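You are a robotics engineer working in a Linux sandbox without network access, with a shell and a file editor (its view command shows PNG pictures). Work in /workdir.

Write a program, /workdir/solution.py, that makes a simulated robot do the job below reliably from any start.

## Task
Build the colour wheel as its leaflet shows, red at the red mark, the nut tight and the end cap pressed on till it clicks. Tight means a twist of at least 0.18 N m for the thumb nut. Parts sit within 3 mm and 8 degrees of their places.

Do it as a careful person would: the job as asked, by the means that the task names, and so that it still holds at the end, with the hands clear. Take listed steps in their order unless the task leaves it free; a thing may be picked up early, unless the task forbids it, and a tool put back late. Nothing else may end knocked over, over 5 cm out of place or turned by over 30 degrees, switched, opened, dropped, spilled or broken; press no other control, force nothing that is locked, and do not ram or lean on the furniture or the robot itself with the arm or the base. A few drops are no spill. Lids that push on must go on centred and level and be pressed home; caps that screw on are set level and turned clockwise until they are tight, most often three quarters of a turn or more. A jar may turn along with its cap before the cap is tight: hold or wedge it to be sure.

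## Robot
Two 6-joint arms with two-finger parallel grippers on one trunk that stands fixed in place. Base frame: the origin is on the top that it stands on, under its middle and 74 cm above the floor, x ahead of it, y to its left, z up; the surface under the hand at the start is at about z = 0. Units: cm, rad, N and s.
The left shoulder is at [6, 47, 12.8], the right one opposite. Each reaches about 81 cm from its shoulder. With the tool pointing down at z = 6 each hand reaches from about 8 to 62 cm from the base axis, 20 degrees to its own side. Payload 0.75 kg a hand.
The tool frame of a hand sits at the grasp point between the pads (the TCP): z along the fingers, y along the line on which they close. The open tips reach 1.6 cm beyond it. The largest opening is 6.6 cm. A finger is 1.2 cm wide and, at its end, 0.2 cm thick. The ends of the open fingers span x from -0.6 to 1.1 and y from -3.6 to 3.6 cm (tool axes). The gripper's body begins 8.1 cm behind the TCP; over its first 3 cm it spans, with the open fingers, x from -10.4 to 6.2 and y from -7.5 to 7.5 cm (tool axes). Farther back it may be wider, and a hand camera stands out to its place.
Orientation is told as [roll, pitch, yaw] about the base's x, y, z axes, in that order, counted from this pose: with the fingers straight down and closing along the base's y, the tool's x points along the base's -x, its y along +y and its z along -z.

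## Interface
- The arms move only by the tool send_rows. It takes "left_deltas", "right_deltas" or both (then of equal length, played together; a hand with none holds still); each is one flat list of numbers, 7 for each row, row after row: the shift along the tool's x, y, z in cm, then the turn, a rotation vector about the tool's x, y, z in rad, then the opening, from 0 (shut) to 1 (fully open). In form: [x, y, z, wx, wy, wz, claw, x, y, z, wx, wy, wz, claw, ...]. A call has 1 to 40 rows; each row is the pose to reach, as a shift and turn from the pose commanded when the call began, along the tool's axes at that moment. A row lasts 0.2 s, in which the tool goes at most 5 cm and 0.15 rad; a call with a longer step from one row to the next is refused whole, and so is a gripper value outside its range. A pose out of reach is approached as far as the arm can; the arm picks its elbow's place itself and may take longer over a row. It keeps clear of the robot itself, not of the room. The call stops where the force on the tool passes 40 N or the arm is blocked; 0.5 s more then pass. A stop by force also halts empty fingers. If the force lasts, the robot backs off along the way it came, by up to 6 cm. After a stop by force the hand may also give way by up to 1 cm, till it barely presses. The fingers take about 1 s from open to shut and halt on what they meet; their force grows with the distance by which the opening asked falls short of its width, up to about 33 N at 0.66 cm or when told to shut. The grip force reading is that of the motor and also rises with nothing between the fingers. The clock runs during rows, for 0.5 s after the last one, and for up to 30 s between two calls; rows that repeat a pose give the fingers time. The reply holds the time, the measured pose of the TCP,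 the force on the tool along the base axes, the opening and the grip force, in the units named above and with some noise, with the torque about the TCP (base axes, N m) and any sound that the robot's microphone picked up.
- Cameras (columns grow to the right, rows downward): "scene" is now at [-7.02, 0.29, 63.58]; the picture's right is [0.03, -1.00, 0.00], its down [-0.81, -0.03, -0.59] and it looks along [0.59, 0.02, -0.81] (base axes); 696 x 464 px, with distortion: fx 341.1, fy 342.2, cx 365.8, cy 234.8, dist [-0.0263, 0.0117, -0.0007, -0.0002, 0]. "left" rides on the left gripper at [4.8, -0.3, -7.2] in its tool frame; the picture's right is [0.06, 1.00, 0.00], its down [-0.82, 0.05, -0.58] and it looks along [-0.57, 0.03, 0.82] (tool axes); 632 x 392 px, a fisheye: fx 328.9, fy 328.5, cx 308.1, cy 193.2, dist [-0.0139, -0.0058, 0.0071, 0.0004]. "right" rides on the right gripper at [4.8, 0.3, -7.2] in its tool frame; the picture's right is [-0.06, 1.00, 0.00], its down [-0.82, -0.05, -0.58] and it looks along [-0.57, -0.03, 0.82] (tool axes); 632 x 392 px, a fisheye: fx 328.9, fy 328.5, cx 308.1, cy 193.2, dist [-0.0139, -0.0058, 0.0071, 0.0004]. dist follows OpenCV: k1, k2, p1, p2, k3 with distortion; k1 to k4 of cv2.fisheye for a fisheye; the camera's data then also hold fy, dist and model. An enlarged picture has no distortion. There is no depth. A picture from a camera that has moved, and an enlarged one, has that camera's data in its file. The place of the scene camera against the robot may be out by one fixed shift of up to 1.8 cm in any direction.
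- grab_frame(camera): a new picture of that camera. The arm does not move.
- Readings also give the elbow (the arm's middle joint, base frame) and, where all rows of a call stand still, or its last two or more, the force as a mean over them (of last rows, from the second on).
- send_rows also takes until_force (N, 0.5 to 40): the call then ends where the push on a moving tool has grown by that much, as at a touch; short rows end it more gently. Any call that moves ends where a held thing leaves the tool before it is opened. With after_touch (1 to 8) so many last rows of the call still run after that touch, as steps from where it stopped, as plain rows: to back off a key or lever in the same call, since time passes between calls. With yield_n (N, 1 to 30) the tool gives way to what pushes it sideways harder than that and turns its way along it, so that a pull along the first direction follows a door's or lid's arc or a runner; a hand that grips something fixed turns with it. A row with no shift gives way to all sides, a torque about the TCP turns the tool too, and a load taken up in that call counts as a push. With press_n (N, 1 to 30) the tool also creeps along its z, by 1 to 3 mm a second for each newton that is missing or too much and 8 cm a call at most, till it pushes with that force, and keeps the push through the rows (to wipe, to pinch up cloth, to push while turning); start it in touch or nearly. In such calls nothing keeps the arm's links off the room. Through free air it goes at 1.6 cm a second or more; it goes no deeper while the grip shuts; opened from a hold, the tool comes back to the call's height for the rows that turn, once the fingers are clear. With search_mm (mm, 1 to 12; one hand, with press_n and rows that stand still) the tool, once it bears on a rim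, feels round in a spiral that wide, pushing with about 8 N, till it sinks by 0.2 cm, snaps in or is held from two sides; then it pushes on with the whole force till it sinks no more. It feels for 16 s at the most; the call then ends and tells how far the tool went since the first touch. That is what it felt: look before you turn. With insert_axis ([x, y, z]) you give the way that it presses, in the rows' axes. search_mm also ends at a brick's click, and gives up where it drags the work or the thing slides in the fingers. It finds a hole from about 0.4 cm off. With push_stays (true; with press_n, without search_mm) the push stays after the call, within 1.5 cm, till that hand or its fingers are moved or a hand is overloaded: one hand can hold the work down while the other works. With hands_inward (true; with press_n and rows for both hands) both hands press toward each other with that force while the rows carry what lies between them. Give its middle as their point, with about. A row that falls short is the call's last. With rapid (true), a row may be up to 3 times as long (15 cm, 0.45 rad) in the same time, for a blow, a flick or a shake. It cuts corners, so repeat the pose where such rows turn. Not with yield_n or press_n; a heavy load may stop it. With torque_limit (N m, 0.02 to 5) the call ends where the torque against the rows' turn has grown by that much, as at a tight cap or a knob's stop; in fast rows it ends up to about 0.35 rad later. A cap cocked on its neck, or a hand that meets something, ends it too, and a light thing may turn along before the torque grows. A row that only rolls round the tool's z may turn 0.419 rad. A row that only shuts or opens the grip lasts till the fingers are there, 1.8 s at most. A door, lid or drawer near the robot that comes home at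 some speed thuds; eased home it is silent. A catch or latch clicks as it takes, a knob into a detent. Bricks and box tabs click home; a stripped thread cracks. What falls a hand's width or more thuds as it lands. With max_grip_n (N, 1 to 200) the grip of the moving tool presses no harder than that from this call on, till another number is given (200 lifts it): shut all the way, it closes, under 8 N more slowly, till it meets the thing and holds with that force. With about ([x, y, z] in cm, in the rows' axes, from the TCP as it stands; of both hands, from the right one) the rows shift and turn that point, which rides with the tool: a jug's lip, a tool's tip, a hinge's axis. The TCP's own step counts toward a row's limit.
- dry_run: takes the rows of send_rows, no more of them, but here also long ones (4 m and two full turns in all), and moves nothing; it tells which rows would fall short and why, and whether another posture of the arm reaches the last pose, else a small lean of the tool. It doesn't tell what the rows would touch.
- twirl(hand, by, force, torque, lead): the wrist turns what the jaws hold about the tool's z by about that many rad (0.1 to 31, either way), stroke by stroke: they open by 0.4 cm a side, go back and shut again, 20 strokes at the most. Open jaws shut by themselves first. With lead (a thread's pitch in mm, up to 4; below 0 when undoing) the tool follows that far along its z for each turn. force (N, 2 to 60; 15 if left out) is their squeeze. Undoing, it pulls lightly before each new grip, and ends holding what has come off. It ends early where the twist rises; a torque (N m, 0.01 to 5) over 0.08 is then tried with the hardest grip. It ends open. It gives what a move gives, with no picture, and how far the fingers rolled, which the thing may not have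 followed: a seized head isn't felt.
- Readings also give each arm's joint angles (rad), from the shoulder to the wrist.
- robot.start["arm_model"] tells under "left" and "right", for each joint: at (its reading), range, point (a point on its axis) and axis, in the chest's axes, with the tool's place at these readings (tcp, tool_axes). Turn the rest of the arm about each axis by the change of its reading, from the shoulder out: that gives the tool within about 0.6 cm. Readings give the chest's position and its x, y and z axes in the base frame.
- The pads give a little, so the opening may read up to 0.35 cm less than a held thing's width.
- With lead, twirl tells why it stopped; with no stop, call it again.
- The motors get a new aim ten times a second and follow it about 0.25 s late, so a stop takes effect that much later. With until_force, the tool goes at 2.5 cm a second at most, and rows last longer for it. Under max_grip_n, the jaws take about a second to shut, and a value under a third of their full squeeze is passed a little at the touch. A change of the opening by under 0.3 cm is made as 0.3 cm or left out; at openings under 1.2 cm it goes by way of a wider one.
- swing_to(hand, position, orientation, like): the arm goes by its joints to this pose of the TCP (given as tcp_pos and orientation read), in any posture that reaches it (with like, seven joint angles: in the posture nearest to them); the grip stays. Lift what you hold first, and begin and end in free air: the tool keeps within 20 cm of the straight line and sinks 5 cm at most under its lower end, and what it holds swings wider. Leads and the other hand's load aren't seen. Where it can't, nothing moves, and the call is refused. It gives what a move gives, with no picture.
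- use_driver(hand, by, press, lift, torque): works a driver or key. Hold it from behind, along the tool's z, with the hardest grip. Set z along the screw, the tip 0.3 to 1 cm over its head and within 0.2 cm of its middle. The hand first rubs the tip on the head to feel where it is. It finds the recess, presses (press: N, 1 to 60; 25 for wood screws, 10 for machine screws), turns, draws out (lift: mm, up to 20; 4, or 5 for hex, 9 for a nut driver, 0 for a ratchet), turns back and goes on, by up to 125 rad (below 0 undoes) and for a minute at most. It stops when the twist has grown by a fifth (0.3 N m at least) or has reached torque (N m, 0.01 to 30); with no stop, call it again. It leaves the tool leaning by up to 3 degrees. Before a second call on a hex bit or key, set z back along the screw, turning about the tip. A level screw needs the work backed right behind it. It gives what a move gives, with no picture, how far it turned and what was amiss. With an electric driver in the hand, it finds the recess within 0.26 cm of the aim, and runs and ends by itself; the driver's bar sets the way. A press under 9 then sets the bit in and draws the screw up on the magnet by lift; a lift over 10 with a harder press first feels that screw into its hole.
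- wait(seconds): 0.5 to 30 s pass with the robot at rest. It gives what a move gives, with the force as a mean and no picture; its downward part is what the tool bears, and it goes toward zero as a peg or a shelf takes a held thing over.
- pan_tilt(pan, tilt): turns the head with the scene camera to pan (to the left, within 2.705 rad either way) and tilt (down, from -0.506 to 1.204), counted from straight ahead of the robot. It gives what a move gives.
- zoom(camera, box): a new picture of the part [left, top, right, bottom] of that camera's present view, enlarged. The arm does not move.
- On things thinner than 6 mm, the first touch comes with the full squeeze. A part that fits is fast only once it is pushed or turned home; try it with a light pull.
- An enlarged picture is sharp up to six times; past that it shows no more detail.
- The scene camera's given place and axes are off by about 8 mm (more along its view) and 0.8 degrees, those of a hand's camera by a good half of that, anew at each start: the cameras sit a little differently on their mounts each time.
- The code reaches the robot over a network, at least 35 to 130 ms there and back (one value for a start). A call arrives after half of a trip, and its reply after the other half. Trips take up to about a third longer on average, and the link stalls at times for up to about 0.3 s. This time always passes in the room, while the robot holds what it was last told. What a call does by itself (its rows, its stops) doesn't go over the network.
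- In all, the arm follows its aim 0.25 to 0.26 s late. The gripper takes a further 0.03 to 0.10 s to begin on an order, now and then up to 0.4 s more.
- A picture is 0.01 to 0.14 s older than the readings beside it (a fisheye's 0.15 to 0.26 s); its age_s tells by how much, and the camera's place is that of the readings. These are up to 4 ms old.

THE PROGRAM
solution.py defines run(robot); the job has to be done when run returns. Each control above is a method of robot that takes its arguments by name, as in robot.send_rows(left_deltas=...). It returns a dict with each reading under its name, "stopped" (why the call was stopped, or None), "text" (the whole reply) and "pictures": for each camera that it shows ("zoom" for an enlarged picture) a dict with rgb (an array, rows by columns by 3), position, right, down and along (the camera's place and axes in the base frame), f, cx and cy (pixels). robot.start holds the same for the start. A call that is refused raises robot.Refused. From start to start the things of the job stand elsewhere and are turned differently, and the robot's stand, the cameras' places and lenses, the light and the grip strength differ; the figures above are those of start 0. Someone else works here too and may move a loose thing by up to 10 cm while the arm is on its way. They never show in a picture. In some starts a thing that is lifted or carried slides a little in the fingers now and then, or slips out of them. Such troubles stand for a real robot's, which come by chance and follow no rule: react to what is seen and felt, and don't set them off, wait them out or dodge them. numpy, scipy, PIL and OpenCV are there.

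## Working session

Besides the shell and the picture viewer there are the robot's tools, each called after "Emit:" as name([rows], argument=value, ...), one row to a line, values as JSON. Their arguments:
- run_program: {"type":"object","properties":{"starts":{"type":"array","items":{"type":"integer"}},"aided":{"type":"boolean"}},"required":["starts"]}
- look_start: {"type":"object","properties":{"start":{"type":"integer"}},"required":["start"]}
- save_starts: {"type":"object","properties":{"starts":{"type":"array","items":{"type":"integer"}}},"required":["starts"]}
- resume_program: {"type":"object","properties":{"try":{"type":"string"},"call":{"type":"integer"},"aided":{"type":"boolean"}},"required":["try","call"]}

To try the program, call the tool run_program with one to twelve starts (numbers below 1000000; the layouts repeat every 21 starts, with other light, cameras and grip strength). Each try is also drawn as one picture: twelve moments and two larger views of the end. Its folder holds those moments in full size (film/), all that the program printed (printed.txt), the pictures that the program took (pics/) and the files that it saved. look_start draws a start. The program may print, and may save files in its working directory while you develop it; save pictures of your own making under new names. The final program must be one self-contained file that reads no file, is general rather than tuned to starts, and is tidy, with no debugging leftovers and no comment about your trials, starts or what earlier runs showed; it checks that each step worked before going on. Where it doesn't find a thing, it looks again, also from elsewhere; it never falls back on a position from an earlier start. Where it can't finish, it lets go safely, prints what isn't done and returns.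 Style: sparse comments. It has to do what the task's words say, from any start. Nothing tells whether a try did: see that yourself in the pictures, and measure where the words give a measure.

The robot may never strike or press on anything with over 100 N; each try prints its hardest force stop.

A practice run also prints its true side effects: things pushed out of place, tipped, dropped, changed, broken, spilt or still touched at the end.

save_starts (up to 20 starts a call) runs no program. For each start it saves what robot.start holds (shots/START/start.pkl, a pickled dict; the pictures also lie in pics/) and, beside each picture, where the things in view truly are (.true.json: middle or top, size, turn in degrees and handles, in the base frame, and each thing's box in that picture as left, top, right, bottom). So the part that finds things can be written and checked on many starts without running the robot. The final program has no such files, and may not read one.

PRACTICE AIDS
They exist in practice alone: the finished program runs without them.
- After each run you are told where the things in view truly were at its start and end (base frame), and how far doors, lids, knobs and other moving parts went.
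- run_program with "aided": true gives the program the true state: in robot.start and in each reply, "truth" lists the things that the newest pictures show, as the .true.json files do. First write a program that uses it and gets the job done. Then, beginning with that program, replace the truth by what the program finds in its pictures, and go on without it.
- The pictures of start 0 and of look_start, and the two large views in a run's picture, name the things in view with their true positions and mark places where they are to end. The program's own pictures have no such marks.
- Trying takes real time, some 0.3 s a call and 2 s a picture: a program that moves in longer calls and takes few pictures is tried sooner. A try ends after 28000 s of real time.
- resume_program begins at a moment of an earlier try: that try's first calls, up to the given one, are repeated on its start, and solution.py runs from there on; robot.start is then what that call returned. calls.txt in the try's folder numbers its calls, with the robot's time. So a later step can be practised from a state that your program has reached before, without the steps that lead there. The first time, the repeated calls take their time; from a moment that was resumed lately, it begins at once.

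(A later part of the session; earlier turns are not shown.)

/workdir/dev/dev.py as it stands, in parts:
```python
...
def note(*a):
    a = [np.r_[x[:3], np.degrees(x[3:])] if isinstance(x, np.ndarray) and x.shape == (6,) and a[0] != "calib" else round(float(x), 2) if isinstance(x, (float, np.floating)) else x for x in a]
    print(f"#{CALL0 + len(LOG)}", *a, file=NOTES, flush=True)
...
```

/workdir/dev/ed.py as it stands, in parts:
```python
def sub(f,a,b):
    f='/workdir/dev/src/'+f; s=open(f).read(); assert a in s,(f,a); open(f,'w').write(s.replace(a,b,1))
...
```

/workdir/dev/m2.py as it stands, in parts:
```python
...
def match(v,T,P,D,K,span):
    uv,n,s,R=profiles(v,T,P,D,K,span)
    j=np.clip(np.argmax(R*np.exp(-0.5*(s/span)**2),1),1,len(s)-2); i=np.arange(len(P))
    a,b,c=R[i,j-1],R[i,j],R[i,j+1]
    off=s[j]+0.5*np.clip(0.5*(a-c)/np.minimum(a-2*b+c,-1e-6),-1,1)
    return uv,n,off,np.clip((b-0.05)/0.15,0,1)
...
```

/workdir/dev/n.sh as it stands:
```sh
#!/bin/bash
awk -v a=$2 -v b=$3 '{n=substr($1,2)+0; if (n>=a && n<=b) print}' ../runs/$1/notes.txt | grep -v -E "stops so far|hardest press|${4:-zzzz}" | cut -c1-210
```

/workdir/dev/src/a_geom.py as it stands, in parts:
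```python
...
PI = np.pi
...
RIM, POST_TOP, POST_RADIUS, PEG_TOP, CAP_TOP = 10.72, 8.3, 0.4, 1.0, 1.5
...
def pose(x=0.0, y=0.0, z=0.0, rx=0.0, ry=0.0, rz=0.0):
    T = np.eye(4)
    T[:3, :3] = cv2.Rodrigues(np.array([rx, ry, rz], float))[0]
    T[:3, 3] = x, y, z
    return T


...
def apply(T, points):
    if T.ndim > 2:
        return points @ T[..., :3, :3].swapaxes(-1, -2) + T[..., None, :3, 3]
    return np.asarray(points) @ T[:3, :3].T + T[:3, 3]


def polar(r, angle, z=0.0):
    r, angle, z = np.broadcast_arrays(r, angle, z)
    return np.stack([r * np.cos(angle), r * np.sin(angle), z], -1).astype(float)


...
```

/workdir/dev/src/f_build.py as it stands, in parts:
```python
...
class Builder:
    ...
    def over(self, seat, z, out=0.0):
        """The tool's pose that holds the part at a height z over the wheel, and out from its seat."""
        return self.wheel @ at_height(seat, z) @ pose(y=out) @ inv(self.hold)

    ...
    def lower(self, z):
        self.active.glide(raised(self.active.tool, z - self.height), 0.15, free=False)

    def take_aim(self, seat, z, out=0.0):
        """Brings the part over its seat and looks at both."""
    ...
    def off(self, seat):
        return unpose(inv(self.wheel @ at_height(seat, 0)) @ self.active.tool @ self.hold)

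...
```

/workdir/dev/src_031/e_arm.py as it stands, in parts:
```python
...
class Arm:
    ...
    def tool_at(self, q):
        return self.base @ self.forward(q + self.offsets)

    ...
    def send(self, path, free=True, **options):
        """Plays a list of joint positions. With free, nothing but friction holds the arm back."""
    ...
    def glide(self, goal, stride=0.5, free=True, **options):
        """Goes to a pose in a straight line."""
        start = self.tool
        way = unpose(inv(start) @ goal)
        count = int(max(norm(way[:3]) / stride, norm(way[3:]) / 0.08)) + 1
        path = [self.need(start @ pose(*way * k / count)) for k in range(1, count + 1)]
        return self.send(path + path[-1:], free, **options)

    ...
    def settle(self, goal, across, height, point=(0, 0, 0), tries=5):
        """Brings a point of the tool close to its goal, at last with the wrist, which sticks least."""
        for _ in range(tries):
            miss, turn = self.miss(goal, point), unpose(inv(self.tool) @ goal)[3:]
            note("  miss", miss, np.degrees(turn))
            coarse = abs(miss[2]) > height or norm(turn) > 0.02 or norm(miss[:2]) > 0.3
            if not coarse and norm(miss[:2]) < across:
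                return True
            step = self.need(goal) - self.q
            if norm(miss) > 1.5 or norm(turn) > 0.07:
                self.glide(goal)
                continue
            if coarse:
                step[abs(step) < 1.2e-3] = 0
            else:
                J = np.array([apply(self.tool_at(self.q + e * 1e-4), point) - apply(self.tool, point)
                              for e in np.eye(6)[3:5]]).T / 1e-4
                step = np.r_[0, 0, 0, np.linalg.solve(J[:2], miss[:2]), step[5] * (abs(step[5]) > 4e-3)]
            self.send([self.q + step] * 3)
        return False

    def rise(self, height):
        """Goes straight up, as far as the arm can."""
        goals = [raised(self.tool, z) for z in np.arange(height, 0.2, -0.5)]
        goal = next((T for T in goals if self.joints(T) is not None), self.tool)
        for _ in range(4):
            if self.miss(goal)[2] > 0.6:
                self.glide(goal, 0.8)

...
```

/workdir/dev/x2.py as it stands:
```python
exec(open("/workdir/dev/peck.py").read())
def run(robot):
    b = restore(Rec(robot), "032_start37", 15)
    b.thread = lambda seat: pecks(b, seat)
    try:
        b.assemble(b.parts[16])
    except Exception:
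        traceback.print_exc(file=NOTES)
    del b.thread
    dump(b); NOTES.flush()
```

```bash
cd /workdir/dev; ls ../runs | tail -12; grep PECK ../runs/033*/notes.txt | cut -c1-170 | head -60
```

```text
027_start8
028_start8
029_start8
030_start16
031_start22
031_start24
031_start28
031_start34
031_start37
031_start40
032_start37
033_start37
#725 PECK [-0.02  0.1   8.62] [0.04 0.14 8.51] [0.18 0.14 8.3 ] [ 0.08 -0.69  0.23] 3.7 
#729 PECK [ 0.13 -0.02  8.73] [0.2  0.1  8.46] [0.31 0.09 8.29] [ 0.14 -1.04 -0.  ] 4.0 
#737 PECK [0.12 0.06 8.74] [-0.05  0.04  8.37] [-0.14  0.01  8.16] [-0.06 -0.46 -0.16] 2.3 
#741 PECK [0.21 0.02 8.67] [0.27 0.15 8.74] [0.41 0.17 8.24] [ 0.32 -0.81 -0.02] 4.1 
#749 PECK [-0.13 -0.06  8.73] [-0.21 -0.02  8.57] [-0.32 -0.03  8.31] [ 0.   -0.06 -0.02] 1.2 
#753 PECK [0.39 0.03 8.79] [0.52 0.04 8.41] [ 0.71 -0.05  8.23] [ 0.2  -0.98 -0.1 ] 4.4 
#761 PECK [-0.41 -0.13  8.8 ] [-0.59 -0.11  8.36] [-0.7  -0.08  8.33] [-0.   -0.4  -0.09] 4.0 
#768 PECK [-0.03  0.15  8.83] [0.08 0.14 8.31] [0.25 0.16 8.26] [-0.03 -0.86  0.14] 10.1 
#773 PECK [0.11 0.17 8.7 ] [0.35 0.15 8.29] [0.57 0.15 8.28] [ 0.02 -1.15 -0.23] 5.3 
#781 PECK [-0.2   0.15  8.34] [-0.17  0.16  8.32] [0.21 0.17 8.3 ] [-0.14 -1.03  0.07] 6.3 
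#788 PECK [0.22 0.11 8.43] [0.34 0.23 8.48] [0.57 0.23 8.27] [ 0.41 -0.93 -0.01] 6.5 
#796 PECK [0.04 0.15 8.76] [-0.08  0.03  8.  ] [-0.09  0.    7.75] [-0.38  0.12 -0.01] 0.4 SUNK
#804 PECK [0.4  0.17 8.8 ] [0.55 0.11 8.59] [0.78 0.11 8.16] [-0.31 -1.38  0.33] 6.6 
#809 PECK [-0.34  0.12  8.78] [-0.14  0.07  8.27] [-0.11  0.02  7.7 ] [-0.09 -0.58  0.24] 2.6 SUNK
#841 PECK [-0.05  0.05  8.67] [-0.08  0.02  8.23] [-0.11  0.03  7.88] [-0.01 -0.1  -0.2 ] 3.0 SUNK
#847 PECK [ 0.09 -0.06  8.7 ] [ 0.25 -0.13  8.38] [ 0.57 -0.05  8.27] [ 0.11 -1.37 -0.15] 8.4 
#855 PECK [-0.07 -0.07  8.7 ] [-0.01 -0.01  8.29] [-0.01  0.06  7.76] [ 0.38  0.13 -0.33] 3.0 SUNK
#860 PECK [ 0.23 -0.01  8.68] [0.3  0.02 8.28] [0.55 0.04 8.22] [ 0.11 -0.96 -0.19] 7.7 
#865 PECK [-0.28 -0.05  8.57] [-0.27 -0.09  8.39] [-0.1  -0.1   8.32] [-0.   -0.52 -0.05] 6.1 
#870 PECK [ 0.38 -0.01  8.72] [0.36 0.11 8.27] [0.51 0.06 8.18] [ 0.1  -0.41  0.3 ] 7.7 
#874 PECK [-0.29  0.04  8.51] [-0.23 -0.    8.4 ] [ 0.   -0.08  8.32] [-0.   -1.08 -0.31] 6.3 
#882 PECK [-0.02  0.16  8.56] [0.04 0.14 8.38] [0.23 0.09 8.24] [-0.34 -0.8  -0.03] 5.4 
#887 PECK [0.17 0.14 8.8 ] [0.22 0.1  8.28] [0.37 0.04 8.14] [-0.29 -0.85 -0.23] 6.9 
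#891 PECK [-0.06  0.18  8.66] [0.   0.11 8.47] [0.1  0.08 7.88] [-0.24 -0.28 -0.13] 2.9 SUNK
#899 PECK [ 0.27 -0.04  8.63] [0.22 0.01 8.15] [0.08 0.04 7.66] [ 0.26  0.41 -0.06] 4.1 SUNK
#906 PECK [-0.18  0.19  8.66] [-0.1  0.2  8.5] [0.07 0.08 8.06] [-0.18 -1.14 -0.22] 3.4 SUNK
#911 PECK [0.4  0.09 8.48] [0.42 0.15 8.35] [0.54 0.1  8.14] [-0.29 -0.52  0.1 ] 6.5 
#915 PECK [-0.39  0.13  8.66] [-0.32  0.03  8.51] [ 0.03 -0.03  8.38] [-0.17 -1.2  -0.13] 6.5 
#922 PECK [-0.05 -0.19  8.5 ] [ 0.09 -0.1   8.29] [-0.    0.01  7.84] [ 0.32 -0.12  0.23] 3.8 SUNK
#930 PECK [-0.1   0.07  8.57] [-0.01  0.05  8.36] [ 0.01 -0.    7.96] [ 0.05  0.   -0.04] 3.4 SUNK
#934 PECK [-0.11 -0.12  8.75] [-0.02 -0.21  8.5 ] [ 0.19 -0.22  8.36] [-0.17 -0.68 -0.11] 6.6 
#942 PECK [ 0.37 -0.22  8.66] [ 0.4  -0.16  8.31] [ 0.56 -0.14  8.24] [ 0.05 -0.28 -0.04] 6.5 
#947 PECK [-0.29 -0.15  8.63] [-0.15 -0.23  8.54] [ 0.16 -0.26  8.42] [-0.39 -1.5   0.04] 6.5 
#954 PECK [ 0.36 -0.2   8.79] [ 0.47 -0.11  8.27] [ 0.65 -0.08  8.22] [-0.01 -0.8   0.14] 6.1 
#962 PECK [-0.34 -0.03  8.67] [-0.15 -0.11  8.53] [-0.05  0.02  7.91] [-0.18 -0.96 -0.04] 3.5 SUNK
#972 PECK [-0.19  0.08  8.62] [ 0.02 -0.01  8.35] [ 0.08 -0.    7.98] [-0.24 -0.58  0.1 ] 4.9 SUNK
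#979 PECK [-0.01 -0.03  8.49] [-0.04  0.04  8.07] [-0.06  0.05  7.79] [0.26 0.05 0.13] 4.4 SUNK
#985 PECK [ 0.05 -0.03  8.59] [ 0.05 -0.06  8.34] [-0.03 -0.01  7.88] [-0.01  0.24 -0.05] 4.4 SUNK
#995 PECK [-0.11  0.05  8.63] [-0.07 -0.    8.24] [-0.08  0.02  7.9 ] [-0.12 -0.1  -0.22] 2.7 SUNK
#1002 PECK [-0.03  0.05  8.58] [-0.1   0.08  8.19] [-0.18  0.08  7.82] [0.09 0.22 0.32] 1.9 SUNK
```

```bash
cd /workdir/dev; cat > /tmp/e.py <<'P'
from ed import *
sub('e_arm.py','''            else:
                J = np.array([apply(self.tool_at(self.q + e * 1e-4), point) - apply(self.tool, point)
                              for e in np.eye(6)[3:5]]).T / 1e-4
                step = np.r_[0, 0, 0, np.linalg.solve(J[:2], miss[:2]), step[5] * (abs(step[5]) > 4e-3)]
            self.send([self.q + step] * 3)
        return False
''','''            else:
                step = self.nod(point, miss) + np.eye(6)[5] * step[5] * (abs(step[5]) > 4e-3)
            self.send([self.q + step] * 3)
        return False

    def nod(self, point, shift):
        """The turn of the wrist that shifts a point of the tool sideways."""
        J = np.array([apply(self.tool_at(self.q + e * 1e-4), point) - apply(self.tool, point) for e in np.eye(6)[3:5]]).T / 1e-4
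        return np.r_[0, 0, 0, np.linalg.solve(J[:2], shift[:2]), 0]

    def circle(self, goal, point, radius):
        """Takes a point of the tool once round its goal with the wrist alone, while the arm bears on as it does."""
        miss = self.miss(goal, point)
        angles = np.arctan2(-miss[1], -miss[0]) + np.linspace(0, 2 * PI, int(6 + 40 * radius))
        shifts = [*polar(radius, angles), np.zeros(3), np.zeros(3)]
        self.send([self.q + self.nod(point, miss + shift) for shift in shifts], False)
''')
P
PYTHONPATH=$PYTHONPATH:. python /tmp/e.py
cat > peck.py <<'P'
def pecks(b, seat):
    arm = b.active
    for k, (dx, dy) in enumerate([(.3,0),(-.3,0),(0,.3),(0,-.3),(.2,.2),(-.2,.2),(.2,-.2),(-.2,-.2),(.15,0),(-.15,0),(0,.15),(0,-.15),(0,0),(0,0),(0,0),(.4,0),(-.4,0),(0,.4)]):
        b.take_aim(seat, POST_TOP + 1)
        s = seat @ pose(dx, dy)
        arm.glide(b.over(s, POST_TOP + 0.35), 0.3)
        arm.settle(b.over(s, POST_TOP + 0.35), 0.08, 0.25, b.hold[:3, 3], 4)
        a = b.off(seat); b.lower(POST_TOP - 0.6); e = b.off(seat)
        note("PECK", dx, dy, a[:3], e[:3], np.degrees(e[3:] - a[3:]), arm.push, "SUNK" if e[2] < 8.0 else "")
        for r in (0.12, 0.26, 0.4):
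            if b.height > 8.0:
                arm.circle(b.over(s, POST_TOP), b.hold[:3, 3], r); e = b.off(seat)
                note("  CIRCLE", r, e[:3], np.degrees(e[3:] - a[3:]), arm.reply[arm.side + "_ft_force"], "SUNK" if e[2] < 8.0 else "")
        arm.rise(POST_TOP + 1.1 - b.height)
    raise KeyError
P
./build.sh x2.py
```

```text
(no output)
```

Emit:
resume_program(try="032_start37", call=702)

```text
start 37: the program ran to its end; ended at 2017 s after 349 calls; force stops 2, the hardest at 48 N; side effects: none; picture: runs/034_start37/film.png
truly, at the start (base frame, cm): red colour block middle [13.0, -9.2, 0.8], turned -173.0 degrees; orange colour block middle [34.4, -43.5, 1.7], turned -7.0 degrees; yellow colour block middle [19.5, 11.9, 1.4], turned 158.0 degrees; green colour block middle [49.2, 25.0, 1.7], turned 89.0 degrees; teal colour block middle [33.5, -28.7, 1.7], turned -82.0 degrees; blue colour block middle [20.0, 24.2, 1.5], turned 97.0 degrees; purple colour block middle [14.5, -21.7, 0.8], turned -156.0 degrees; pink colour block middle [33.5, 31.3, 1.7], turned -95.0 degrees; white shade block middle [41.9, 17.3, 2.3], turned -96.0 degrees; grey shade block middle [48.2, -45.9, 2.3], turned -146.0 degrees; black shade block middle [45.5, 37.2, 2.3], turned 179.0 degrees; brown shade block middle [41.9, -26.7, 2.3], turned -83.0 degrees; wooden hub middle [47.8, 13.1, 2.8], turned -177.0 degrees; pointer middle [49.2, -4.7, 1.3], turned -87.0 degrees; steel collar middle [43.0, 10.0, 1.3], turned 43.0 degrees; thumb nut middle [49.7, -22.1, 1.6], turned 96.0 degrees
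truly, at the end (base frame, cm): red colour block middle [39.7, -5.8, 3.5], turned -91.0 degrees; orange colour block middle [37.5, -10.9, 3.5], turned -136.0 degrees; yellow colour block middle [32.3, -13.0, 3.5], turned 179.0 degrees; green colour block middle [27.3, -10.7, 3.5], turned 134.0 degrees; teal colour block middle [25.2, -5.6, 3.5], turned 89.0 degrees; blue colour block middle [27.4, -0.5, 3.5], turned 44.0 degrees; purple colour block middle [32.5, 1.5, 3.5], turned -1.0 degrees; pink colour block middle [37.7, -0.7, 3.5], turned -46.0 degrees; white shade block middle [35.9, -5.8, 4.1], turned -91.0 degrees; grey shade block middle [32.4, -9.1, 4.1], turned 179.0 degrees; black shade block middle [29.0, -5.7, 4.1], turned 89.0 degrees; brown shade block middle [32.5, -2.3, 4.1], turned -1.0 degrees; wooden hub middle [32.4, -5.7, 4.6], turned 155.0 degrees; pointer middle [32.4, -5.8, 6.9], turned 179.0 degrees; steel collar middle [32.5, -5.7, 7.7], turned 26.0 degrees; thumb nut middle [32.5, -5.7, 8.8], turned 42.0 degrees
Trying again: the end cap slid in the fingers
Trying again: the end cap slid in the fingers
Trying again: the fingers did not get down beside the end cap
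Trying again: the end cap is not where it was
Trying again: the end cap is not where it was
Trying again: the right hand can't reach its goal
Trying again: the end cap is not where it was
Trying again: the end cap is not where it was
```

```bash
cd /workdir/dev; ./n.sh 034_start37 700 900 "miss|way" | head -90
```

```text
#705 plan end cap 6.87 left [  0.04   0.     2.08   0.   -11.46   0.  ] [17.57 23.04 -1.84 -0.01  0.02 -0.12] [  0.    0.    7.3  -0.    0.  -60. ] fit 33.09
#708 found end cap 0.9 [17.45 23.11 -1.78 -0.09  0.15 -0.39]
#710 close [17.44 23.11 -1.75  0.07  0.01 -0.04] 0.96 0.92
#716 at grip [ 0.04  0.09  0.09  0.01 -0.    0.2 ] 1.9
#717 width 1.4 20.3
#721 hold [ 0.05 -0.03  0.03  0.09  1.14 -0.  ] 0.89 39
#721 wheel [ 0.37 -0.8  -0.05  0.02  0.08 -1.16] 0.85 204
#727 PECK 0.3 0 [ 0.52 -0.06  8.71] [ 0.68 -0.06  8.38] [-0.02 -0.92  0.08] 4.7 
#728   CIRCLE 0.12 [0.13 0.13 8.35] [ 0.19  0.29 -0.15] [4.2, -6.7, 2.0] 
#729   CIRCLE 0.26 [0.23 0.04 8.37] [-0.1   0.12 -0.15] [-2.6, 5.0, -3.2] 
#730   CIRCLE 0.4 [0.19 0.03 8.38] [-0.21  0.12 -0.11] [-0.8, 2.5, -1.0] 
#733 hold [ 0.02  0.01 -0.01 -0.24 -0.07  0.  ] 0.83 35
#733 wheel [ 0.38 -0.81 -0.03  0.02  0.12 -1.21] 0.84 194
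#739 PECK -0.3 0 [-0.09 -0.15  8.69] [ 0.05 -0.2   8.3 ] [-0.24 -0.68 -0.07] 4.6 
#740   CIRCLE 0.12 [-0.64  0.06  8.29] [0.08 0.74 0.01] [-3.1, 2.3, 0.2] 
#741   CIRCLE 0.26 [-0.33 -0.06  8.62] [-0.23 -0.28  0.  ] [-2.3, 3.2, -0.1] 
#742   CIRCLE 0.4 [-0.31  0.19  8.54] [-0.11 -0.28  0.02] [-0.1, -0.4, -0.5] 
#745 hold [-0.02 -0.    0.01 -0.08  0.17  0.  ] 0.88 37
#745 wheel [ 0.37 -0.81 -0.02  0.    0.13 -1.23] 0.86 202
#751 PECK 0 0.3 [-0.06  0.19  8.35] [0.02 0.17 8.31] [-0.02 -0.57 -0.02] 3.9 
#752   CIRCLE 0.12 [-0.38  0.38  8.35] [0.23 0.11 0.03] [-1.6, 0.9, -1.9] 
#753   CIRCLE 0.26 [-0.02  0.38  8.47] [ 0.04 -0.97 -0.24] [2.2, -3.9, 0.6] 
#754   CIRCLE 0.4 [-0.06  0.27  8.32] [-0.12 -0.85 -0.22] [-0.9, -0.2, -1.3] 
#757 hold [-0.03  0.02 -0.01 -0.13  1.6   0.  ] 0.8 35
#757 wheel [ 0.38 -0.82 -0.04 -0.03  0.15 -1.2 ] 0.87 204
#762 PECK 0 -0.3 [ 0.01 -0.23  8.7 ] [ 0.17 -0.26  8.32] [-0.03 -0.97 -0.14] 5.2 
#763   CIRCLE 0.12 [ 0.03 -0.32  8.32] [-0.2  -0.57  0.34] [2.7, -3.8, 1.4] 
#764   CIRCLE 0.26 [ 0.01 -0.15  8.35] [ 0.08 -0.69  0.28] [4.1, -8.9, 2.5] 
#765   CIRCLE 0.4 [-0.07 -0.17  8.32] [-0.02 -0.46  0.32] [-2.4, 5.4, -0.8] 
#768 hold [-0.04  0.01 -0.05 -0.06  0.23  0.  ] 0.95 41
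#768 wheel [ 0.38 -0.79 -0.06 -0.01  0.16 -1.23] 0.87 208
#772 PECK 0.2 0.2 [0.21 0.21 8.4 ] [0.56 0.2  8.32] [-0.03 -0.97 -0.02] 2.6 
#773   CIRCLE 0.12 [-0.01  0.3   8.31] [-0.07  0.11  0.38] [3.3, -7.0, 1.7] 
#774   CIRCLE 0.26 [0.27 0.18 8.32] [-0.59 -0.62  0.37] [-0.1, -0.4, -1.0] 
#775   CIRCLE 0.4 [0.3  0.21 8.37] [-0.6  -0.96  0.48] [5.2, -10.8, 2.1] 
#778 hold [-0.02 -0.01  0.04  0.05  0.37  0.  ] 0.98 41
#778 wheel [ 0.37 -0.79 -0.06 -0.01  0.18 -1.25] 0.86 201
#783 PECK -0.2 0.2 [-0.15  0.25  8.58] [-0.26  0.26  8.32] [-0.06 -0.22 -0.14] 3.7 
#784   CIRCLE 0.12 [-0.49  0.35  8.33] [-0.27  0.18  0.04] [1.8, -3.4, 1.5] 
#785   CIRCLE 0.26 [-0.5   0.44  8.34] [-0.38  0.18  0.25] [-3.8, 7.0, -2.4] 
#786   CIRCLE 0.4 [-0.29  0.14  8.52] [-1.12 -0.37  0.13] [2.4, -4.4, 1.3] 
#789 hold [ 0.07 -0.02  0.01  0.11 -0.17  0.  ] 0.93 37
#789 wheel [ 0.37 -0.79 -0.03  0.03  0.15 -1.24] 0.88 204
#795 PECK 0.2 -0.2 [-0.11 -0.03  8.51] [-0.07 -0.08  7.71] [-0.13 -0.17  0.3 ] 2.5 SUNK
#798 hold [-0.03  0.02 -0.02  0.06  0.14  0.  ] 0.95 39
#798 wheel [ 0.39 -0.8  -0.05  0.02  0.17 -1.23] 0.87 206
#801 PECK -0.2 -0.2 [-0.12 -0.18  8.89] [-0.11 -0.07  7.87] [ 0.05 -0.12  0.22] 1.6 SUNK
#804 hold [-0.01 -0.    0.01 -0.16  0.52 -0.  ] 0.9 37
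#804 wheel [ 0.38 -0.79 -0.04  0.02  0.2  -1.25] 0.88 202
#808 PECK 0.15 0 [ 0.16 -0.05  8.67] [ 0.35 -0.06  8.35] [-0.08 -0.69  0.02] 3.6 
#809   CIRCLE 0.12 [-0.23 -0.04  8.24] [0.16 0.45 0.37] [-0.4, 1.3, -2.3] 
#810   CIRCLE 0.26 [0.28 0.03 8.38] [ 0.51 -0.82  0.33] [5.4, -9.5, 2.3] 
#811   CIRCLE 0.4 [0.07 0.05 8.53] [ 0.42 -0.42  0.31] [3.6, -6.5, 1.4] 
#814 hold [-0.01 -0.01 -0.    0.3  -0.73 -0.  ] 0.95 40
#814 wheel [ 0.37 -0.79 -0.04  0.03  0.19 -1.25] 0.88 204
#820 PECK -0.15 0 [-0.19  0.05  8.56] [-0.19  0.02  7.91] [-0.12 -0.28  0.07] 2.9 SUNK
#823 hold [ 0.03 -0.01 -0.02  0.02 -0.05  0.  ] 0.93 38
#823 wheel [ 0.37 -0.79 -0.05  0.03  0.17 -1.22] 0.86 205
#828 PECK 0 0.15 [0.05 0.2  8.61] [0.08 0.32 8.32] [ 0.32 -0.58 -0.06] 4.4 
#829   CIRCLE 0.12 [-0.16  0.4   8.31] [ 0.12 -0.    0.01] [5.8, -9.1, 2.6] 
#830   CIRCLE 0.26 [-0.35  0.47  8.44] [-0.32  0.24  0.15] [-5.4, 10.2, -2.2] 
#831   CIRCLE 0.4 [-0.27  0.21  8.38] [-0.83  0.03  0.04] [-2.2, 4.9, -2.0] 
#834 hold [ 0.01  0.04 -0.02 -0.31 -0.12  0.  ] 0.93 40
#834 wheel [ 0.38 -0.78 -0.05  0.02  0.2  -1.23] 0.84 200
#840 PECK 0 -0.15 [-0.15 -0.17  8.64] [ 0.23 -0.24  8.28] [-0.15 -1.14  0.06] 5.0 
#841   CIRCLE 0.12 [-0.07 -0.05  8.04] [ 0.2  -0.69  0.02] [5.7, -10.9, 1.4] 
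#842   CIRCLE 0.26 [ 0.14 -0.12  8.15] [ 0.06 -1.32  0.21] [-0.9, 4.0, -0.6] 
#843   CIRCLE 0.4 [ 0.16 -0.07  8.19] [-0.05 -1.38  0.25] [-1.3, 1.4, -1.6] 
#846 hold [-0.17  0.02  0.04 -0.13  7.99  0.01] 0.89 40
#846 TROUBLE the end cap slid in the fingers
#851 hold [-0.07 -0.04  0.02  0.17  0.98  0.  ] 0.89 40
#853 set down [ 0.1  -0.03  0.11 -0.07 -0.18 -0.27] 7.4
#858 plan end cap 6.77 right [  0.04   0.     2.08   0.   -11.46   0.  ] [-0.01 11.9  -1.8  -0.13  0.17 89.73] [ 0.   0.   7.3 -0.  -0.  75. ] fit 40.76
#861 found end cap 0.89 [ 0.08 11.8  -1.77 -0.37  0.35 90.22]
#863 close [ 0.08 11.76 -1.76 -0.63  0.25 89.76] 0.95 0.89
#867 at grip [-0.01 -0.04  0.06  0.09 -0.03  0.16] 2.5
#868 width 1.4 20.1
#872 hold [-0.03  0.01  0.07  0.17  0.4   0.  ] 1.0 43
#872 wheel [ 0.35 -0.82 -0.07  0.    0.22 -0.92] 0.86 206
#875 PECK 0.3 0 [0.3  0.07 8.61] [ 0.6  -0.01  8.22] [-0.24 -0.91 -0.13] 7.9 
#876   CIRCLE 0.12 [0.4  0.03 8.2 ] [-0.41 -0.52  0.25] [0.8, 0.5, 7.3] 
#877   CIRCLE 0.26 [ 0.42 -0.02  8.16] [-0.8  -0.64  0.37] [2.0, 1.0, 8.1] 
#878   CIRCLE 0.4 [ 0.08 -0.01  7.49] [-0.76  0.57  0.46] [-2.3, -4.6, 3.0] SUNK
#881 hold [-0.11  0.03  0.1  -0.12 -0.39 -0.  ] 0.71 32
#881 wheel [ 0.34 -0.79 -0.05 -0.02  0.22 -0.93] 0.85 193
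#883 PECK -0.3 0 [-0.37  0.01  8.64] [-0.12  0.03  7.98] [-0.02 -0.79 -0.1 ] 2.6 SUNK
#886 hold [-0.03 -0.01  0.04  0.    0.4  -0.  ] 0.77 34
#886 wheel [ 0.36 -0.82 -0.06 -0.02  0.27 -0.93] 0.84 196
#889 PECK 0 0.3 [-0.05  0.3   8.56] [0.17 0.25 8.31] [-0.23 -0.7   0.17] 7.3 
#890   CIRCLE 0.12 [-0.1   0.09  7.67] [-0.08  0.21  0.21] [1.0, -0.2, 3.3] SUNK
```

```bash
cd /workdir/dev; cat st2.py; export OMP_NUM_THREADS=1 OPENBLAS_NUM_THREADS=1; python st2.py ../runs/024* ../runs/025* ../runs/026* ../runs/031* | cut -c1-200 | head -130
```

```text
import re,glob,sys,numpy as np
for f in sorted(glob.glob('../runs/02[456]*/notes.txt')+glob.glob('../runs/03[1-9]*/notes.txt')) if len(sys.argv)<2 else [a+'/notes.txt' for a in sys.argv[1:]]:
    cur=None; out=[]
    for l in open(f):
        m=re.match(r'#(\d+) plan (\D+) [\d.]+ (\w+) \[([^]]*)\].* (\w+) [\d.-]+$',l)
        if m:
            cur=None
            if m[2] in('hub','pointer','collar','thumb nut','end cap') and m[5]=='fit':
                g=np.array(m[4].split(),float); cur=dict(n=m[2][:3],arm=m[3][0],lean=g[4],ins=[],s=0,z=None,last=None); out.append(cur)
            continue
        if cur is None: continue
        m=re.match(r'#\d+ (aimed|in|searched|slid) \[([^]]*)\]',l)
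        if m:
            v=np.array(m[2].split(),float)
            if m[1]=='aimed': a=v
            if m[1]=='in': cur['ins'].append(f'{v[0]-a[0]:+.2f}'+('' if v[2]<7.95 else '*'))
            if m[1]=='slid': cur['z']=v[2]-dict(hub=0,poi=3.8,col=4.6,thu=6.2,end=7.6)[cur['n']]; cur['last']=np.hypot(*v[:2])
    print(f[8:-10],' | '.join(f"{c['n']} {c['arm']}{c['lean']:.0f} {','.join(c['ins'])} z{c['z'] if c['z'] is None else round(c['z'],1)}"+(f" d{c['last']:.1f}" if (c['last'] or 0)>0.3 else '') for c in out))
024_start17 hub l-11 +0.01 z0.0 | poi r0 -0.14 z-0.1 | col r0 +0.06 z-0.0 | thu r0 +0.08* zNone | end l-11 -0.16 z-0.0
024_start2 hub l-11 -0.02 z-0.0 | poi r0 -0.06 z0.0 | col r0 +0.04 z0.0 | thu r0 -0.05 z-0.0 | end l-11 +0.03* zNone
024_start6 hub l-11 +0.05* z-0.2 | poi r-11 +0.10 z-0.0 | col r0 +0.00 z-0.1 | thu r0 +0.02 z-0.0 | end l-11 -0.04 zNone
024_start9 hub l0 +0.00* z-0.1 d0.4 | poi l20 -0.09 z-0.1 | col r0 -0.01 z0.0 | thu r0 -0.03*,+0.02 z0.0 | end l0 +0.01 zNone
025_start10 hub l-11 +0.31* z0.0 d0.3 | poi r-11 +0.00 z-0.0 | col r0 +0.07 z-0.0 | thu r0 -0.07 z-0.0 | end l-11 +0.33* zNone
025_start11 hub l-20 +0.30* z-0.3 | poi r-11 -0.04* zNone | col r-11 -0.05 z0.1 | thu r0 +0.00 z-0.0 | end l-11 +0.10* zNone
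025_start12 hub l-11 +0.29*,-0.03 z0.0 | poi r-11 -0.03 z-0.1 | col r0 -0.01 z-0.0 | thu r0 +0.07 z-0.0 | end l-11 -0.05 zNone
025_start15 hub l-11 +0.12 z0.1 | poi r-11 -0.01 z-0.0 | col r0  zNone | col r0 +0.09 z0.0 | thu r0 +0.09 z0.0 | end l-11  zNone | end l-11 -0.03 z-0.0
025_start23 hub l-11 +0.21* z-0.0 | poi r0 +0.16 z1.5 | col r0 +0.06 z-0.1 | thu r0 +0.02 z-0.0 | end l-11 -0.02 z-0.1
026_start13 hub l0 -0.01 z0.0 | poi l0 -0.07* z1.6 d0.3 | col r0 -0.02 z0.0 | col l-20  zNone | col l-20  zNone | col l-20  zNone | col l-20  zNone | col l-20  zNone | col l-20  zNone | col r20  zNone
026_start14 hub l-11 +0.06*,-0.03 z0.0 | poi r-11 +0.00 z-0.0 | col r0 +0.09 z0.0 | thu r0 -0.03 z-0.1 | end l-11 +0.25* zNone
026_start16 
026_start18 hub l-11 +0.15 z0.1 | poi l11 -0.03* zNone | col r0 -0.05 z0.1 | thu r0 -0.06 z0.0 | end l-11 -0.06* zNone
026_start19 hub l-11 +0.25* z-0.2 d0.4 | poi r-11 -0.02 z-0.0 | col r0 -0.20 z0.1 | thu r0 +0.17 z1.2 | end l-11 +0.17 zNone
026_start8 hub l-11 -0.14* z0.6 d0.6 | poi r-11 +0.00 z0.0 | col r0 +0.02 z0.0 | thu r0 -0.03 z-0.0 | end l-11 +0.00* zNone
031_start22 hub r0 +0.00 z-0.0 | poi r0 +0.03 z-0.1 | col r0 +0.10 z0.0 | thu r0 -0.11 z-0.1 | end l-11 +0.07* zNone
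031_start24 hub l-11 +0.27*,-0.24*,+0.04 z-0.0 | poi r-11 +0.10 z1.5 | col l-20 -0.02 z0.0 | thu r0 +0.07 z0.0 | end l-11 +0.08* zNone
031_start28 hub l-11 +0.24*,+0.03 z0.0 | poi r11 +0.09 z-0.1 | col r0 -0.20 z0.0 | thu r0 +0.04 z-0.0 | end l-11 +0.04 zNone
031_start34 hub l0 +0.05 z-0.5 | poi l-20 -0.03 z-0.0 | col r0 -0.03* zNone | thu r0 -0.06 z-0.0 | end l0 +0.19* zNone
031_start37 hub l-11 +0.27*,+0.29* z0.6 d0.6 | poi r-11 +0.09 z1.4 | col l-11 +0.21* z0.2 | col r0  zNone
031_start40 hub l-11 -0.02 z-0.0 | poi r-11 +0.07 z1.5 | col r0 -0.02 z0.0 | thu r0 -0.06 z-0.0 | end l-11 -0.10 zNone
```

```bash
cd /workdir/dev; cat > st3.py <<'P'
import re,glob,sys,numpy as np
np.set_printoptions(suppress=True,precision=2)
for f in [a+'/notes.txt' for a in sys.argv[1:]]:
    cur=None
    for l in open(f):
        m=re.match(r'#(\d+) plan (\D+) [\d.]+ (\w+) \[([^]]*)\].* (\w+) [\d.-]+$',l)
        if m:
            cur=None
            if m[2] in('hub','pointer','collar','thumb nut','end cap') and m[5]=='fit':
                g=np.array(m[4].split(),float); cur=(m[2][:3],m[3][0],g[4])
            continue
        if cur is None: continue
        m=re.match(r'#\d+ (aimed|in|searched) \[([^]]*)\]',l)
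        if m:
            v=np.array(m[2].split(),float)
            if m[1]=='aimed': a=v
            if m[1]=='in': b=v
            if m[1]=='searched' and cur[1]=='l': print(f[8:-10],cur[0],cur[1],int(cur[2]),a[:3],b[:3],v[:3] if b[2]>7.95 else '', a[3:])
P
python st3.py ../runs/024* ../runs/025* ../runs/026* ../runs/031*
```

```text
024_start17 hub l -11 [-0.    0.05  8.62] [0.01 0.07 7.56]  [-0.43  0.11 -0.02]
024_start17 end l -11 [0.01 0.04 8.65] [-0.15  0.05  7.83]  [-0.42  0.03  0.2 ]
024_start2 hub l -11 [-0.   -0.01  8.63] [-0.02  0.01  7.52]  [-0.27  0.16 -0.02]
024_start2 end l -11 [-0.04  0.04  8.79] [-0.01  0.1   8.14] [0.   0.04 7.43] [0.03 0.03 0.01]
024_start6 hub l -11 [ 0.16 -0.17  8.67] [ 0.21 -0.15  8.23] [-0.04  0.    5.32] [-0.49 -0.5   0.13]
024_start6 end l -11 [-0.02  0.06  8.79] [-0.06  0.02  7.53]  [-0.06  0.01  0.21]
024_start9 hub l 0 [-0.22 -0.12  8.71] [-0.22 -0.08  8.19] [-0.11 -0.1   2.83] [-0.2   0.58 -0.3 ]
024_start9 poi l 20 [ 0.05 -0.01  8.61] [-0.04 -0.07  7.64]  [ 0.01 -0.36  0.13]
024_start9 end l 0 [-0.03 -0.03  8.62] [-0.02  0.05  7.61]  [ 0.07  0.09 -0.17]
025_start10 hub l -11 [-0.01  0.03  8.59] [0.3  0.   8.56] [0.19 0.01 5.46] [-0.37 -0.44  0.13]
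025_start10 end l -11 [0.09 0.02 8.72] [0.42 0.04 8.3 ] [-0.03 -0.02  7.52] [-0.1   0.07 -0.27]
025_start11 hub l -20 [ 0.07 -0.16  8.78] [ 0.37 -0.05  8.28] [0.3  0.05 5.41] [-0.4  -0.39  0.01]
025_start11 end l -11 [0.12 0.01 8.76] [ 0.22 -0.03  8.33] [ 0.14 -0.03  7.44] [-0.15 -0.21  0.1 ]
025_start12 hub l -11 [-0.04  0.07  8.61] [0.25 0.08 8.23] [0.16 0.01 0.49] [ 0.22 -0.12  0.01]
025_start12 hub l -11 [-0.06 -0.01  8.62] [-0.09 -0.09  7.76]  [ 0.01 -0.08  0.21]
025_start12 end l -11 [ 0.02 -0.01  8.65] [-0.03 -0.    7.51]  [ 0.28  0.24 -0.14]
025_start15 hub l -11 [-0.04  0.01  8.54] [ 0.08 -0.04  7.47]  [-0.15  0.39  0.01]
025_start15 end l -11 [-0.   -0.05  8.69] [-0.03 -0.06  7.75]  [-0.54 -0.03  0.41]
025_start23 hub l -11 [-0.08  0.28  8.89] [0.13 0.23 8.17] [-0.    0.05  5.19] [0.08 0.14 0.4 ]
025_start23 end l -11 [ 0.03 -0.02  8.71] [0.01 0.03 7.79]  [-0.73  0.01 -0.03]
026_start13 hub l 0 [-0.02 -0.    8.46] [-0.03  0.1   7.33]  [-0.07  0.22 -0.18]
026_start13 poi l 0 [-0.02 -0.01  8.67] [-0.09  0.14  8.13] [-0.02  0.02  5.24] [0.07 0.23 0.05]
026_start14 hub l -11 [0.05 0.11 8.59] [0.11 0.14 8.23] [ 0.1  -0.04  1.14] [ 0.38 -0.13 -0.35]
026_start14 hub l -11 [-0.03  0.06  8.64] [-0.06  0.07  7.83]  [-0.29 -0.05  0.12]
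026_start14 end l -11 [ 0.03 -0.04  8.42] [ 0.28 -0.05  8.28] [-0.08 -0.06  7.41] [-0.36 -0.06  0.17]
026_start18 hub l -11 [-0.31  0.09  8.5 ] [-0.16  0.05  7.57]  [0.02 0.86 0.17]
026_start18 poi l 11 [-0.12  0.08  8.78] [-0.15  0.14  8.14] [-0.06  0.1   3.82] [ 0.3  -0.24  0.08]
026_start18 end l -11 [0.02 0.06 8.68] [-0.04  0.02  8.04] [-0.05 -0.05  7.45] [-0.41 -0.37 -0.11]
026_start19 hub l -11 [-0.05 -0.05  8.87] [ 0.2  -0.24  8.23] [ 0.16 -0.01  5.23] [-0.62 -0.18  0.4 ]
026_start19 end l -11 [-0.2   0.05  8.59] [-0.03 -0.04  7.56]  [0.16 0.66 0.16]
026_start8 hub l -11 [ 0.31 -0.16  8.77] [ 0.17 -0.13  8.2 ] [ 0.05 -0.04  1.63] [-0.22 -0.67 -0.12]
026_start8 end l -11 [-0.26 -0.02  8.59] [-0.26 -0.02  8.3 ] [-0.08 -0.03  7.56] [-0.17  0.44  0.04]
031_start22 end l -11 [-0.01  0.04  8.81] [ 0.06 -0.06  8.33] [-0.04  0.04  7.41] [-0.66 -0.32  0.52]
031_start24 hub l -11 [ 0.06 -0.02  8.86] [ 0.33 -0.07  8.2 ] [ 0.12 -0.03  1.11] [-0.18 -0.07 -0.2 ]
031_start24 hub l -11 [ 0.02 -0.    8.58] [-0.22 -0.03  8.23] [-0.01  0.02  1.22] [-0.14  0.06  0.01]
031_start24 hub l -11 [-0.03  0.16  8.7 ] [0.01 0.09 7.86]  [0.05 0.02 0.38]
031_start24 col l -20 [-0.08  0.01  8.45] [-0.1  -0.04  7.33]  [-0.05  0.52 -0.17]
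031_start24 end l -11 [0.07 0.16 8.71] [0.15 0.15 8.36] [-0.15 -0.04  7.56] [-0.   -0.22  0.14]
031_start28 hub l -11 [ 0.   -0.05  8.69] [ 0.24 -0.07  8.21] [ 0.09 -0.11  1.  ] [-0.18 -0.19 -0.09]
031_start28 hub l -11 [ 0.03 -0.04  8.55] [ 0.06 -0.05  7.51]  [-0.09 -0.02 -0.01]
031_start28 end l -11 [ 0.   -0.08  8.55] [ 0.04 -0.03  7.45]  [ 0.    0.06 -0.04]
031_start34 hub l 0 [-0.02 -0.04  8.61] [ 0.03 -0.1   7.43]  [ 0.04 -0.6  -0.23]
031_start34 poi l -20 [0.01 0.01 8.7 ] [-0.02  0.01  7.63]  [-0.02 -0.11  0.12]
031_start34 end l 0 [-0.06 -0.05  8.6 ] [ 0.13 -0.14  8.19] [-0.11  0.06  7.29] [-0.17 -0.06 -0.07]
031_start37 hub l -11 [-0.03  0.01  8.82] [0.24 0.01 8.18] [0.16 0.01 1.45] [-0.23 -0.06  0.02]
031_start37 hub l -11 [-0.03 -0.05  8.69] [ 0.26 -0.12  8.2 ] [ 0.18 -0.09  1.63] [ 0.32 -0.05  0.09]
031_start37 col l -11 [ 0.05 -0.05  8.8 ] [ 0.26 -0.04  8.21] [ 0.31 -0.03  7.49] [ 0.2  -0.22 -0.21]
031_start40 hub l -11 [0.05 0.03 8.51] [0.03 0.03 7.54]  [-0.14 -0.2  -0.08]
031_start40 end l -11 [-0.02  0.02  8.56] [-0.12  0.01  7.69]  [-0.49 -0.27  0.25]
```

```bash
cd /workdir/dev; ./n.sh 034_start37 890 1100 "miss|way|CIRCLE|wheel \[" | head -120
```

```text
#893 hold [-0.05 -0.03  0.04  0.11  1.13  0.  ] 0.79 34
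#898 PECK 0 -0.3 [ 0.05 -0.28  8.76] [ 0.27 -0.35  8.33] [-0.01 -0.89 -0.55] 9.6 
#903 hold [ 0.03  0.02 -0.01  0.22  0.91  0.  ] 0.79 34
#905 PECK 0.2 0.2 [0.25 0.24 8.81] [0.61 0.2  8.22] [-0.46 -1.13 -0.06] 10.3 
#911 hold [-0.04 -0.04  0.    0.13  0.89 -0.  ] 0.64 28
#917 PECK -0.2 0.2 [-0.28  0.22  8.75] [0.04 0.06 7.95] [-0.24 -1.08 -0.25] 2.0 SUNK
#920 hold [ 0.02 -0.02  0.02  0.12  2.21 -0.01] 0.67 29
#922 PECK 0.2 -0.2 [ 0.26 -0.18  8.63] [ 0.48 -0.19  8.21] [ 0.16 -0.96 -0.27] 5.9 
#927 hold [-0.01  0.01  0.01 -0.26 -1.67 -0.  ] 0.68 30
#929 PECK -0.2 -0.2 [-0.25 -0.22  8.57] [ 0.12 -0.32  8.39] [ 0.05 -1.14 -0.18] 6.7 
#933 hold [ 0.    0.03  0.07 -0.06 -6.01  0.  ] 0.71 29
#935 PECK 0.15 0 [ 0.08 -0.    8.59] [0.28 0.05 8.18] [-0.12 -0.27 -0.07] 9.2 
#939 hold [ -0.44   0.06   1.01  -0.05 -28.37   0.03] 0.79 22
#939 TROUBLE the end cap slid in the fingers
#944 hold [ 0.02  0.    0.03  0.33 -0.63 -0.05] 0.79 22
#946 STOP stopped in row 8 (right hand): the force on the tool passed its limit at 43 N (the readings are from after the stop); the commanded pose is now the measured one
#946 set down [ 0.18 -0.31  1.79 -0.66 -1.42 -0.98] 1.3
#949 plan end cap 2.96 right [0.3  0.   1.95 0.   0.   0.  ] [  0.35 -13.91  -1.8    1.69  -0.07 -75.98] [ 0.   0.   7.3  0.   0.  45. ] fit 19.11
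#952 found end cap 0.69 [  0.78 -13.33  -0.92 -83.6   -2.4    2.42]
#953 plan end cap 52.03 right [  1.38  -0.3    0.75 -69.28  69.28 -69.28] [  0.78 -13.33  -0.92 -60.01 -69.29 -73.69] [  -6.   -22.    -1.8   -0.    -0.  -150. ] set_down 19.13
#957 found end cap 0.55 [  0.79 -12.7   -0.85 -60.85 -65.55 -77.47]
#959 close [  0.89 -12.8   -0.86 -58.54 -66.26 -75.36] 0.54 0.71
#963 STOP stopped in row 7 (right hand): the force on the tool passed its limit at 48 N (the readings are from after the stop); the commanded pose is now the measured one
#963 at grip [ 0.28 -1.18 -1.99  1.76  1.2  -0.23] 2.5
#963 TROUBLE the fingers did not get down beside the end cap
#966 plan end cap 49.98 right [ 1.24  0.    0.93  0.   74.48  0.  ] [  0.89 -12.8   -0.86 -58.42 -66.43 -75.57] [  0.  -16.   -1.8   0.    0.  180. ] set_down 22.24
#970 found end cap 0.46 [  0.77 -12.22  -1.61  17.94  -1.81   0.07]
#970 TROUBLE the end cap is not where it was
#975 follow [ 0.17 -0.96  0.18 -0.02  0.12 -0.95] 0.84
#981 found end cap 0.83 [   0.76  -12.24   -1.06  -19.37  115.68 -118.16]
#982 plan end cap 30.09 right [ 1.24  0.    0.93  0.   74.48  0.  ] [  0.76 -12.24  -1.06  60.66 -97.06 113.89] [  0.  -16.   -1.8   0.    0.  180. ] set_down 15.83
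#985 found end cap 0.42 [  0.74 -13.01  -0.75 -88.36  15.76 -15.86]
#985 TROUBLE the end cap is not where it was
#993 follow [ 0.17 -0.96  0.17 -0.01  0.16 -0.9 ] 0.84
#999 found end cap 0.83 [   0.75  -12.25   -1.07  -20.64  115.7  -116.71]
#999 TROUBLE the right hand can't reach its goal
#1001 plan end cap 32.85 right [ 1.17  0.    1.3   0.   57.3   0.  ] [  0.75 -12.25  -1.07  71.08 -84.37 104.68] [  0.  -14.   -1.8   0.    0.  -75. ] set_down 15.48
#1004 found end cap 0.45 [  0.74 -13.11  -0.69 -90.99  -0.47   0.65]
#1004 TROUBLE the end cap is not where it was
#1009 follow [ 0.17 -0.95  0.17  0.04  0.13 -0.91] 0.84
#1015 found end cap 0.2 [ 20.9  -29.39  -1.79  -0.01   0.2    0.02]
#1016 found end cap 0.5 [ -0.99   0.88   1.13 -41.45 -92.18 103.27]
#1019 found end cap 0.56 [-2.7  -2.19  3.13 25.81 25.05  0.3 ]
#1019 on wheel end cap [-0.19  0.23 -0.22 -0.02 -0.16 -0.02] 0.27 0.01
#1019 on wheel end cap [ 0.07 -0.01  0.72 -0.23  0.42 -0.  ] 0.19 0.0
#1020 plan end cap 9.74 right [0.3  0.   1.95 0.   0.   0.  ] [-2.7  -2.19  3.13 34.29 13.61 43.78] [ 0.   0.   7.3  0.  -0.  45. ] fit 28.02
#1023 found end cap 0.6 [ -4.12  -1.56   1.82  12.34 -63.82  -0.01]
#1024 plan end cap 39.02 right [ 1.17  0.    1.3   0.   57.3   0.  ] [ -4.12  -1.56   1.82  32.33 -57.57 -32.67] [-10.  -10.   -1.8   0.    0.  -60. ] set_down 22.12
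#1027 found end cap 0.72 [-2.54 -2.44  1.83 11.73  2.95  0.17]
#1028 plan end cap 41.32 right [ -0.18   0.     2.13   0.   -20.05   0.  ] [-2.54 -2.44  1.83 12.17 -3.56 60.76] [ 0.   0.   7.3  0.  -0.  60. ] fit 23.64
#1031 found end cap 0.51 [-2.38 -2.31  4.52  2.65 -7.99  0.14]
#1032 plan end cap 2.9 right [0.3  0.   1.95 0.   0.   0.  ] [-2.38 -2.31  4.52 -0.62 -8.61 45.02] [ 0.   0.   7.3  0.  -0.  45. ] fit 29.9
#1035 found end cap 0.55 [-5.63 -0.57  2.73 14.86 -8.37  0.61]
#1036 plan end cap 21.68 right [  0.02   0.25   2.19 -10.28 -11.43   1.03] [ -5.63  -0.57   2.73  15.84  -6.42 -13.95] [  2.  -26.   -1.8   0.    0.   45. ] set_down 26.92
#1039 found end cap 0.53 [ -4.78  -1.76   2.37 -37.54 -38.81  -0.55]
#1040 plan end cap 42.07 right [  0.85   0.     1.8   86.3    0.   157.96] [ -4.78  -1.76   2.37 -17.27 -53.09 -48.59] [  -6.   -12.    -1.8   -0.    -0.  -120. ] set_down 27.62
#1043 found end cap 0.51 [  -2.97    1.79    3.09  -41.29 -108.59   97.42]
#1044 plan end cap 41.64 right [ 1.24  0.    0.93  0.   74.48  0.  ] [ -2.97   1.79   3.09  24.38 -97.44  50.15] [-10.  -10.   -1.8   0.    0.  -75. ] set_down 29.79
#1047 found end cap 0.51 [  -4.46   -0.78    7.05    2.09 -141.64  109.52]
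#1048 plan end cap 3.23 right [  0.85   0.     1.8   86.3    0.   157.96] [ -4.46  -0.78   7.05  81.3  -77.76  60.2 ] [  -6.   -12.    -1.8   -0.    -0.  -120. ] set_down 22.68
#1051 found end cap 0.45 [ -4.34  -2.35   0.86 -13.87  -1.66  -0.16]
#1051 TROUBLE the end cap is not where it was
```

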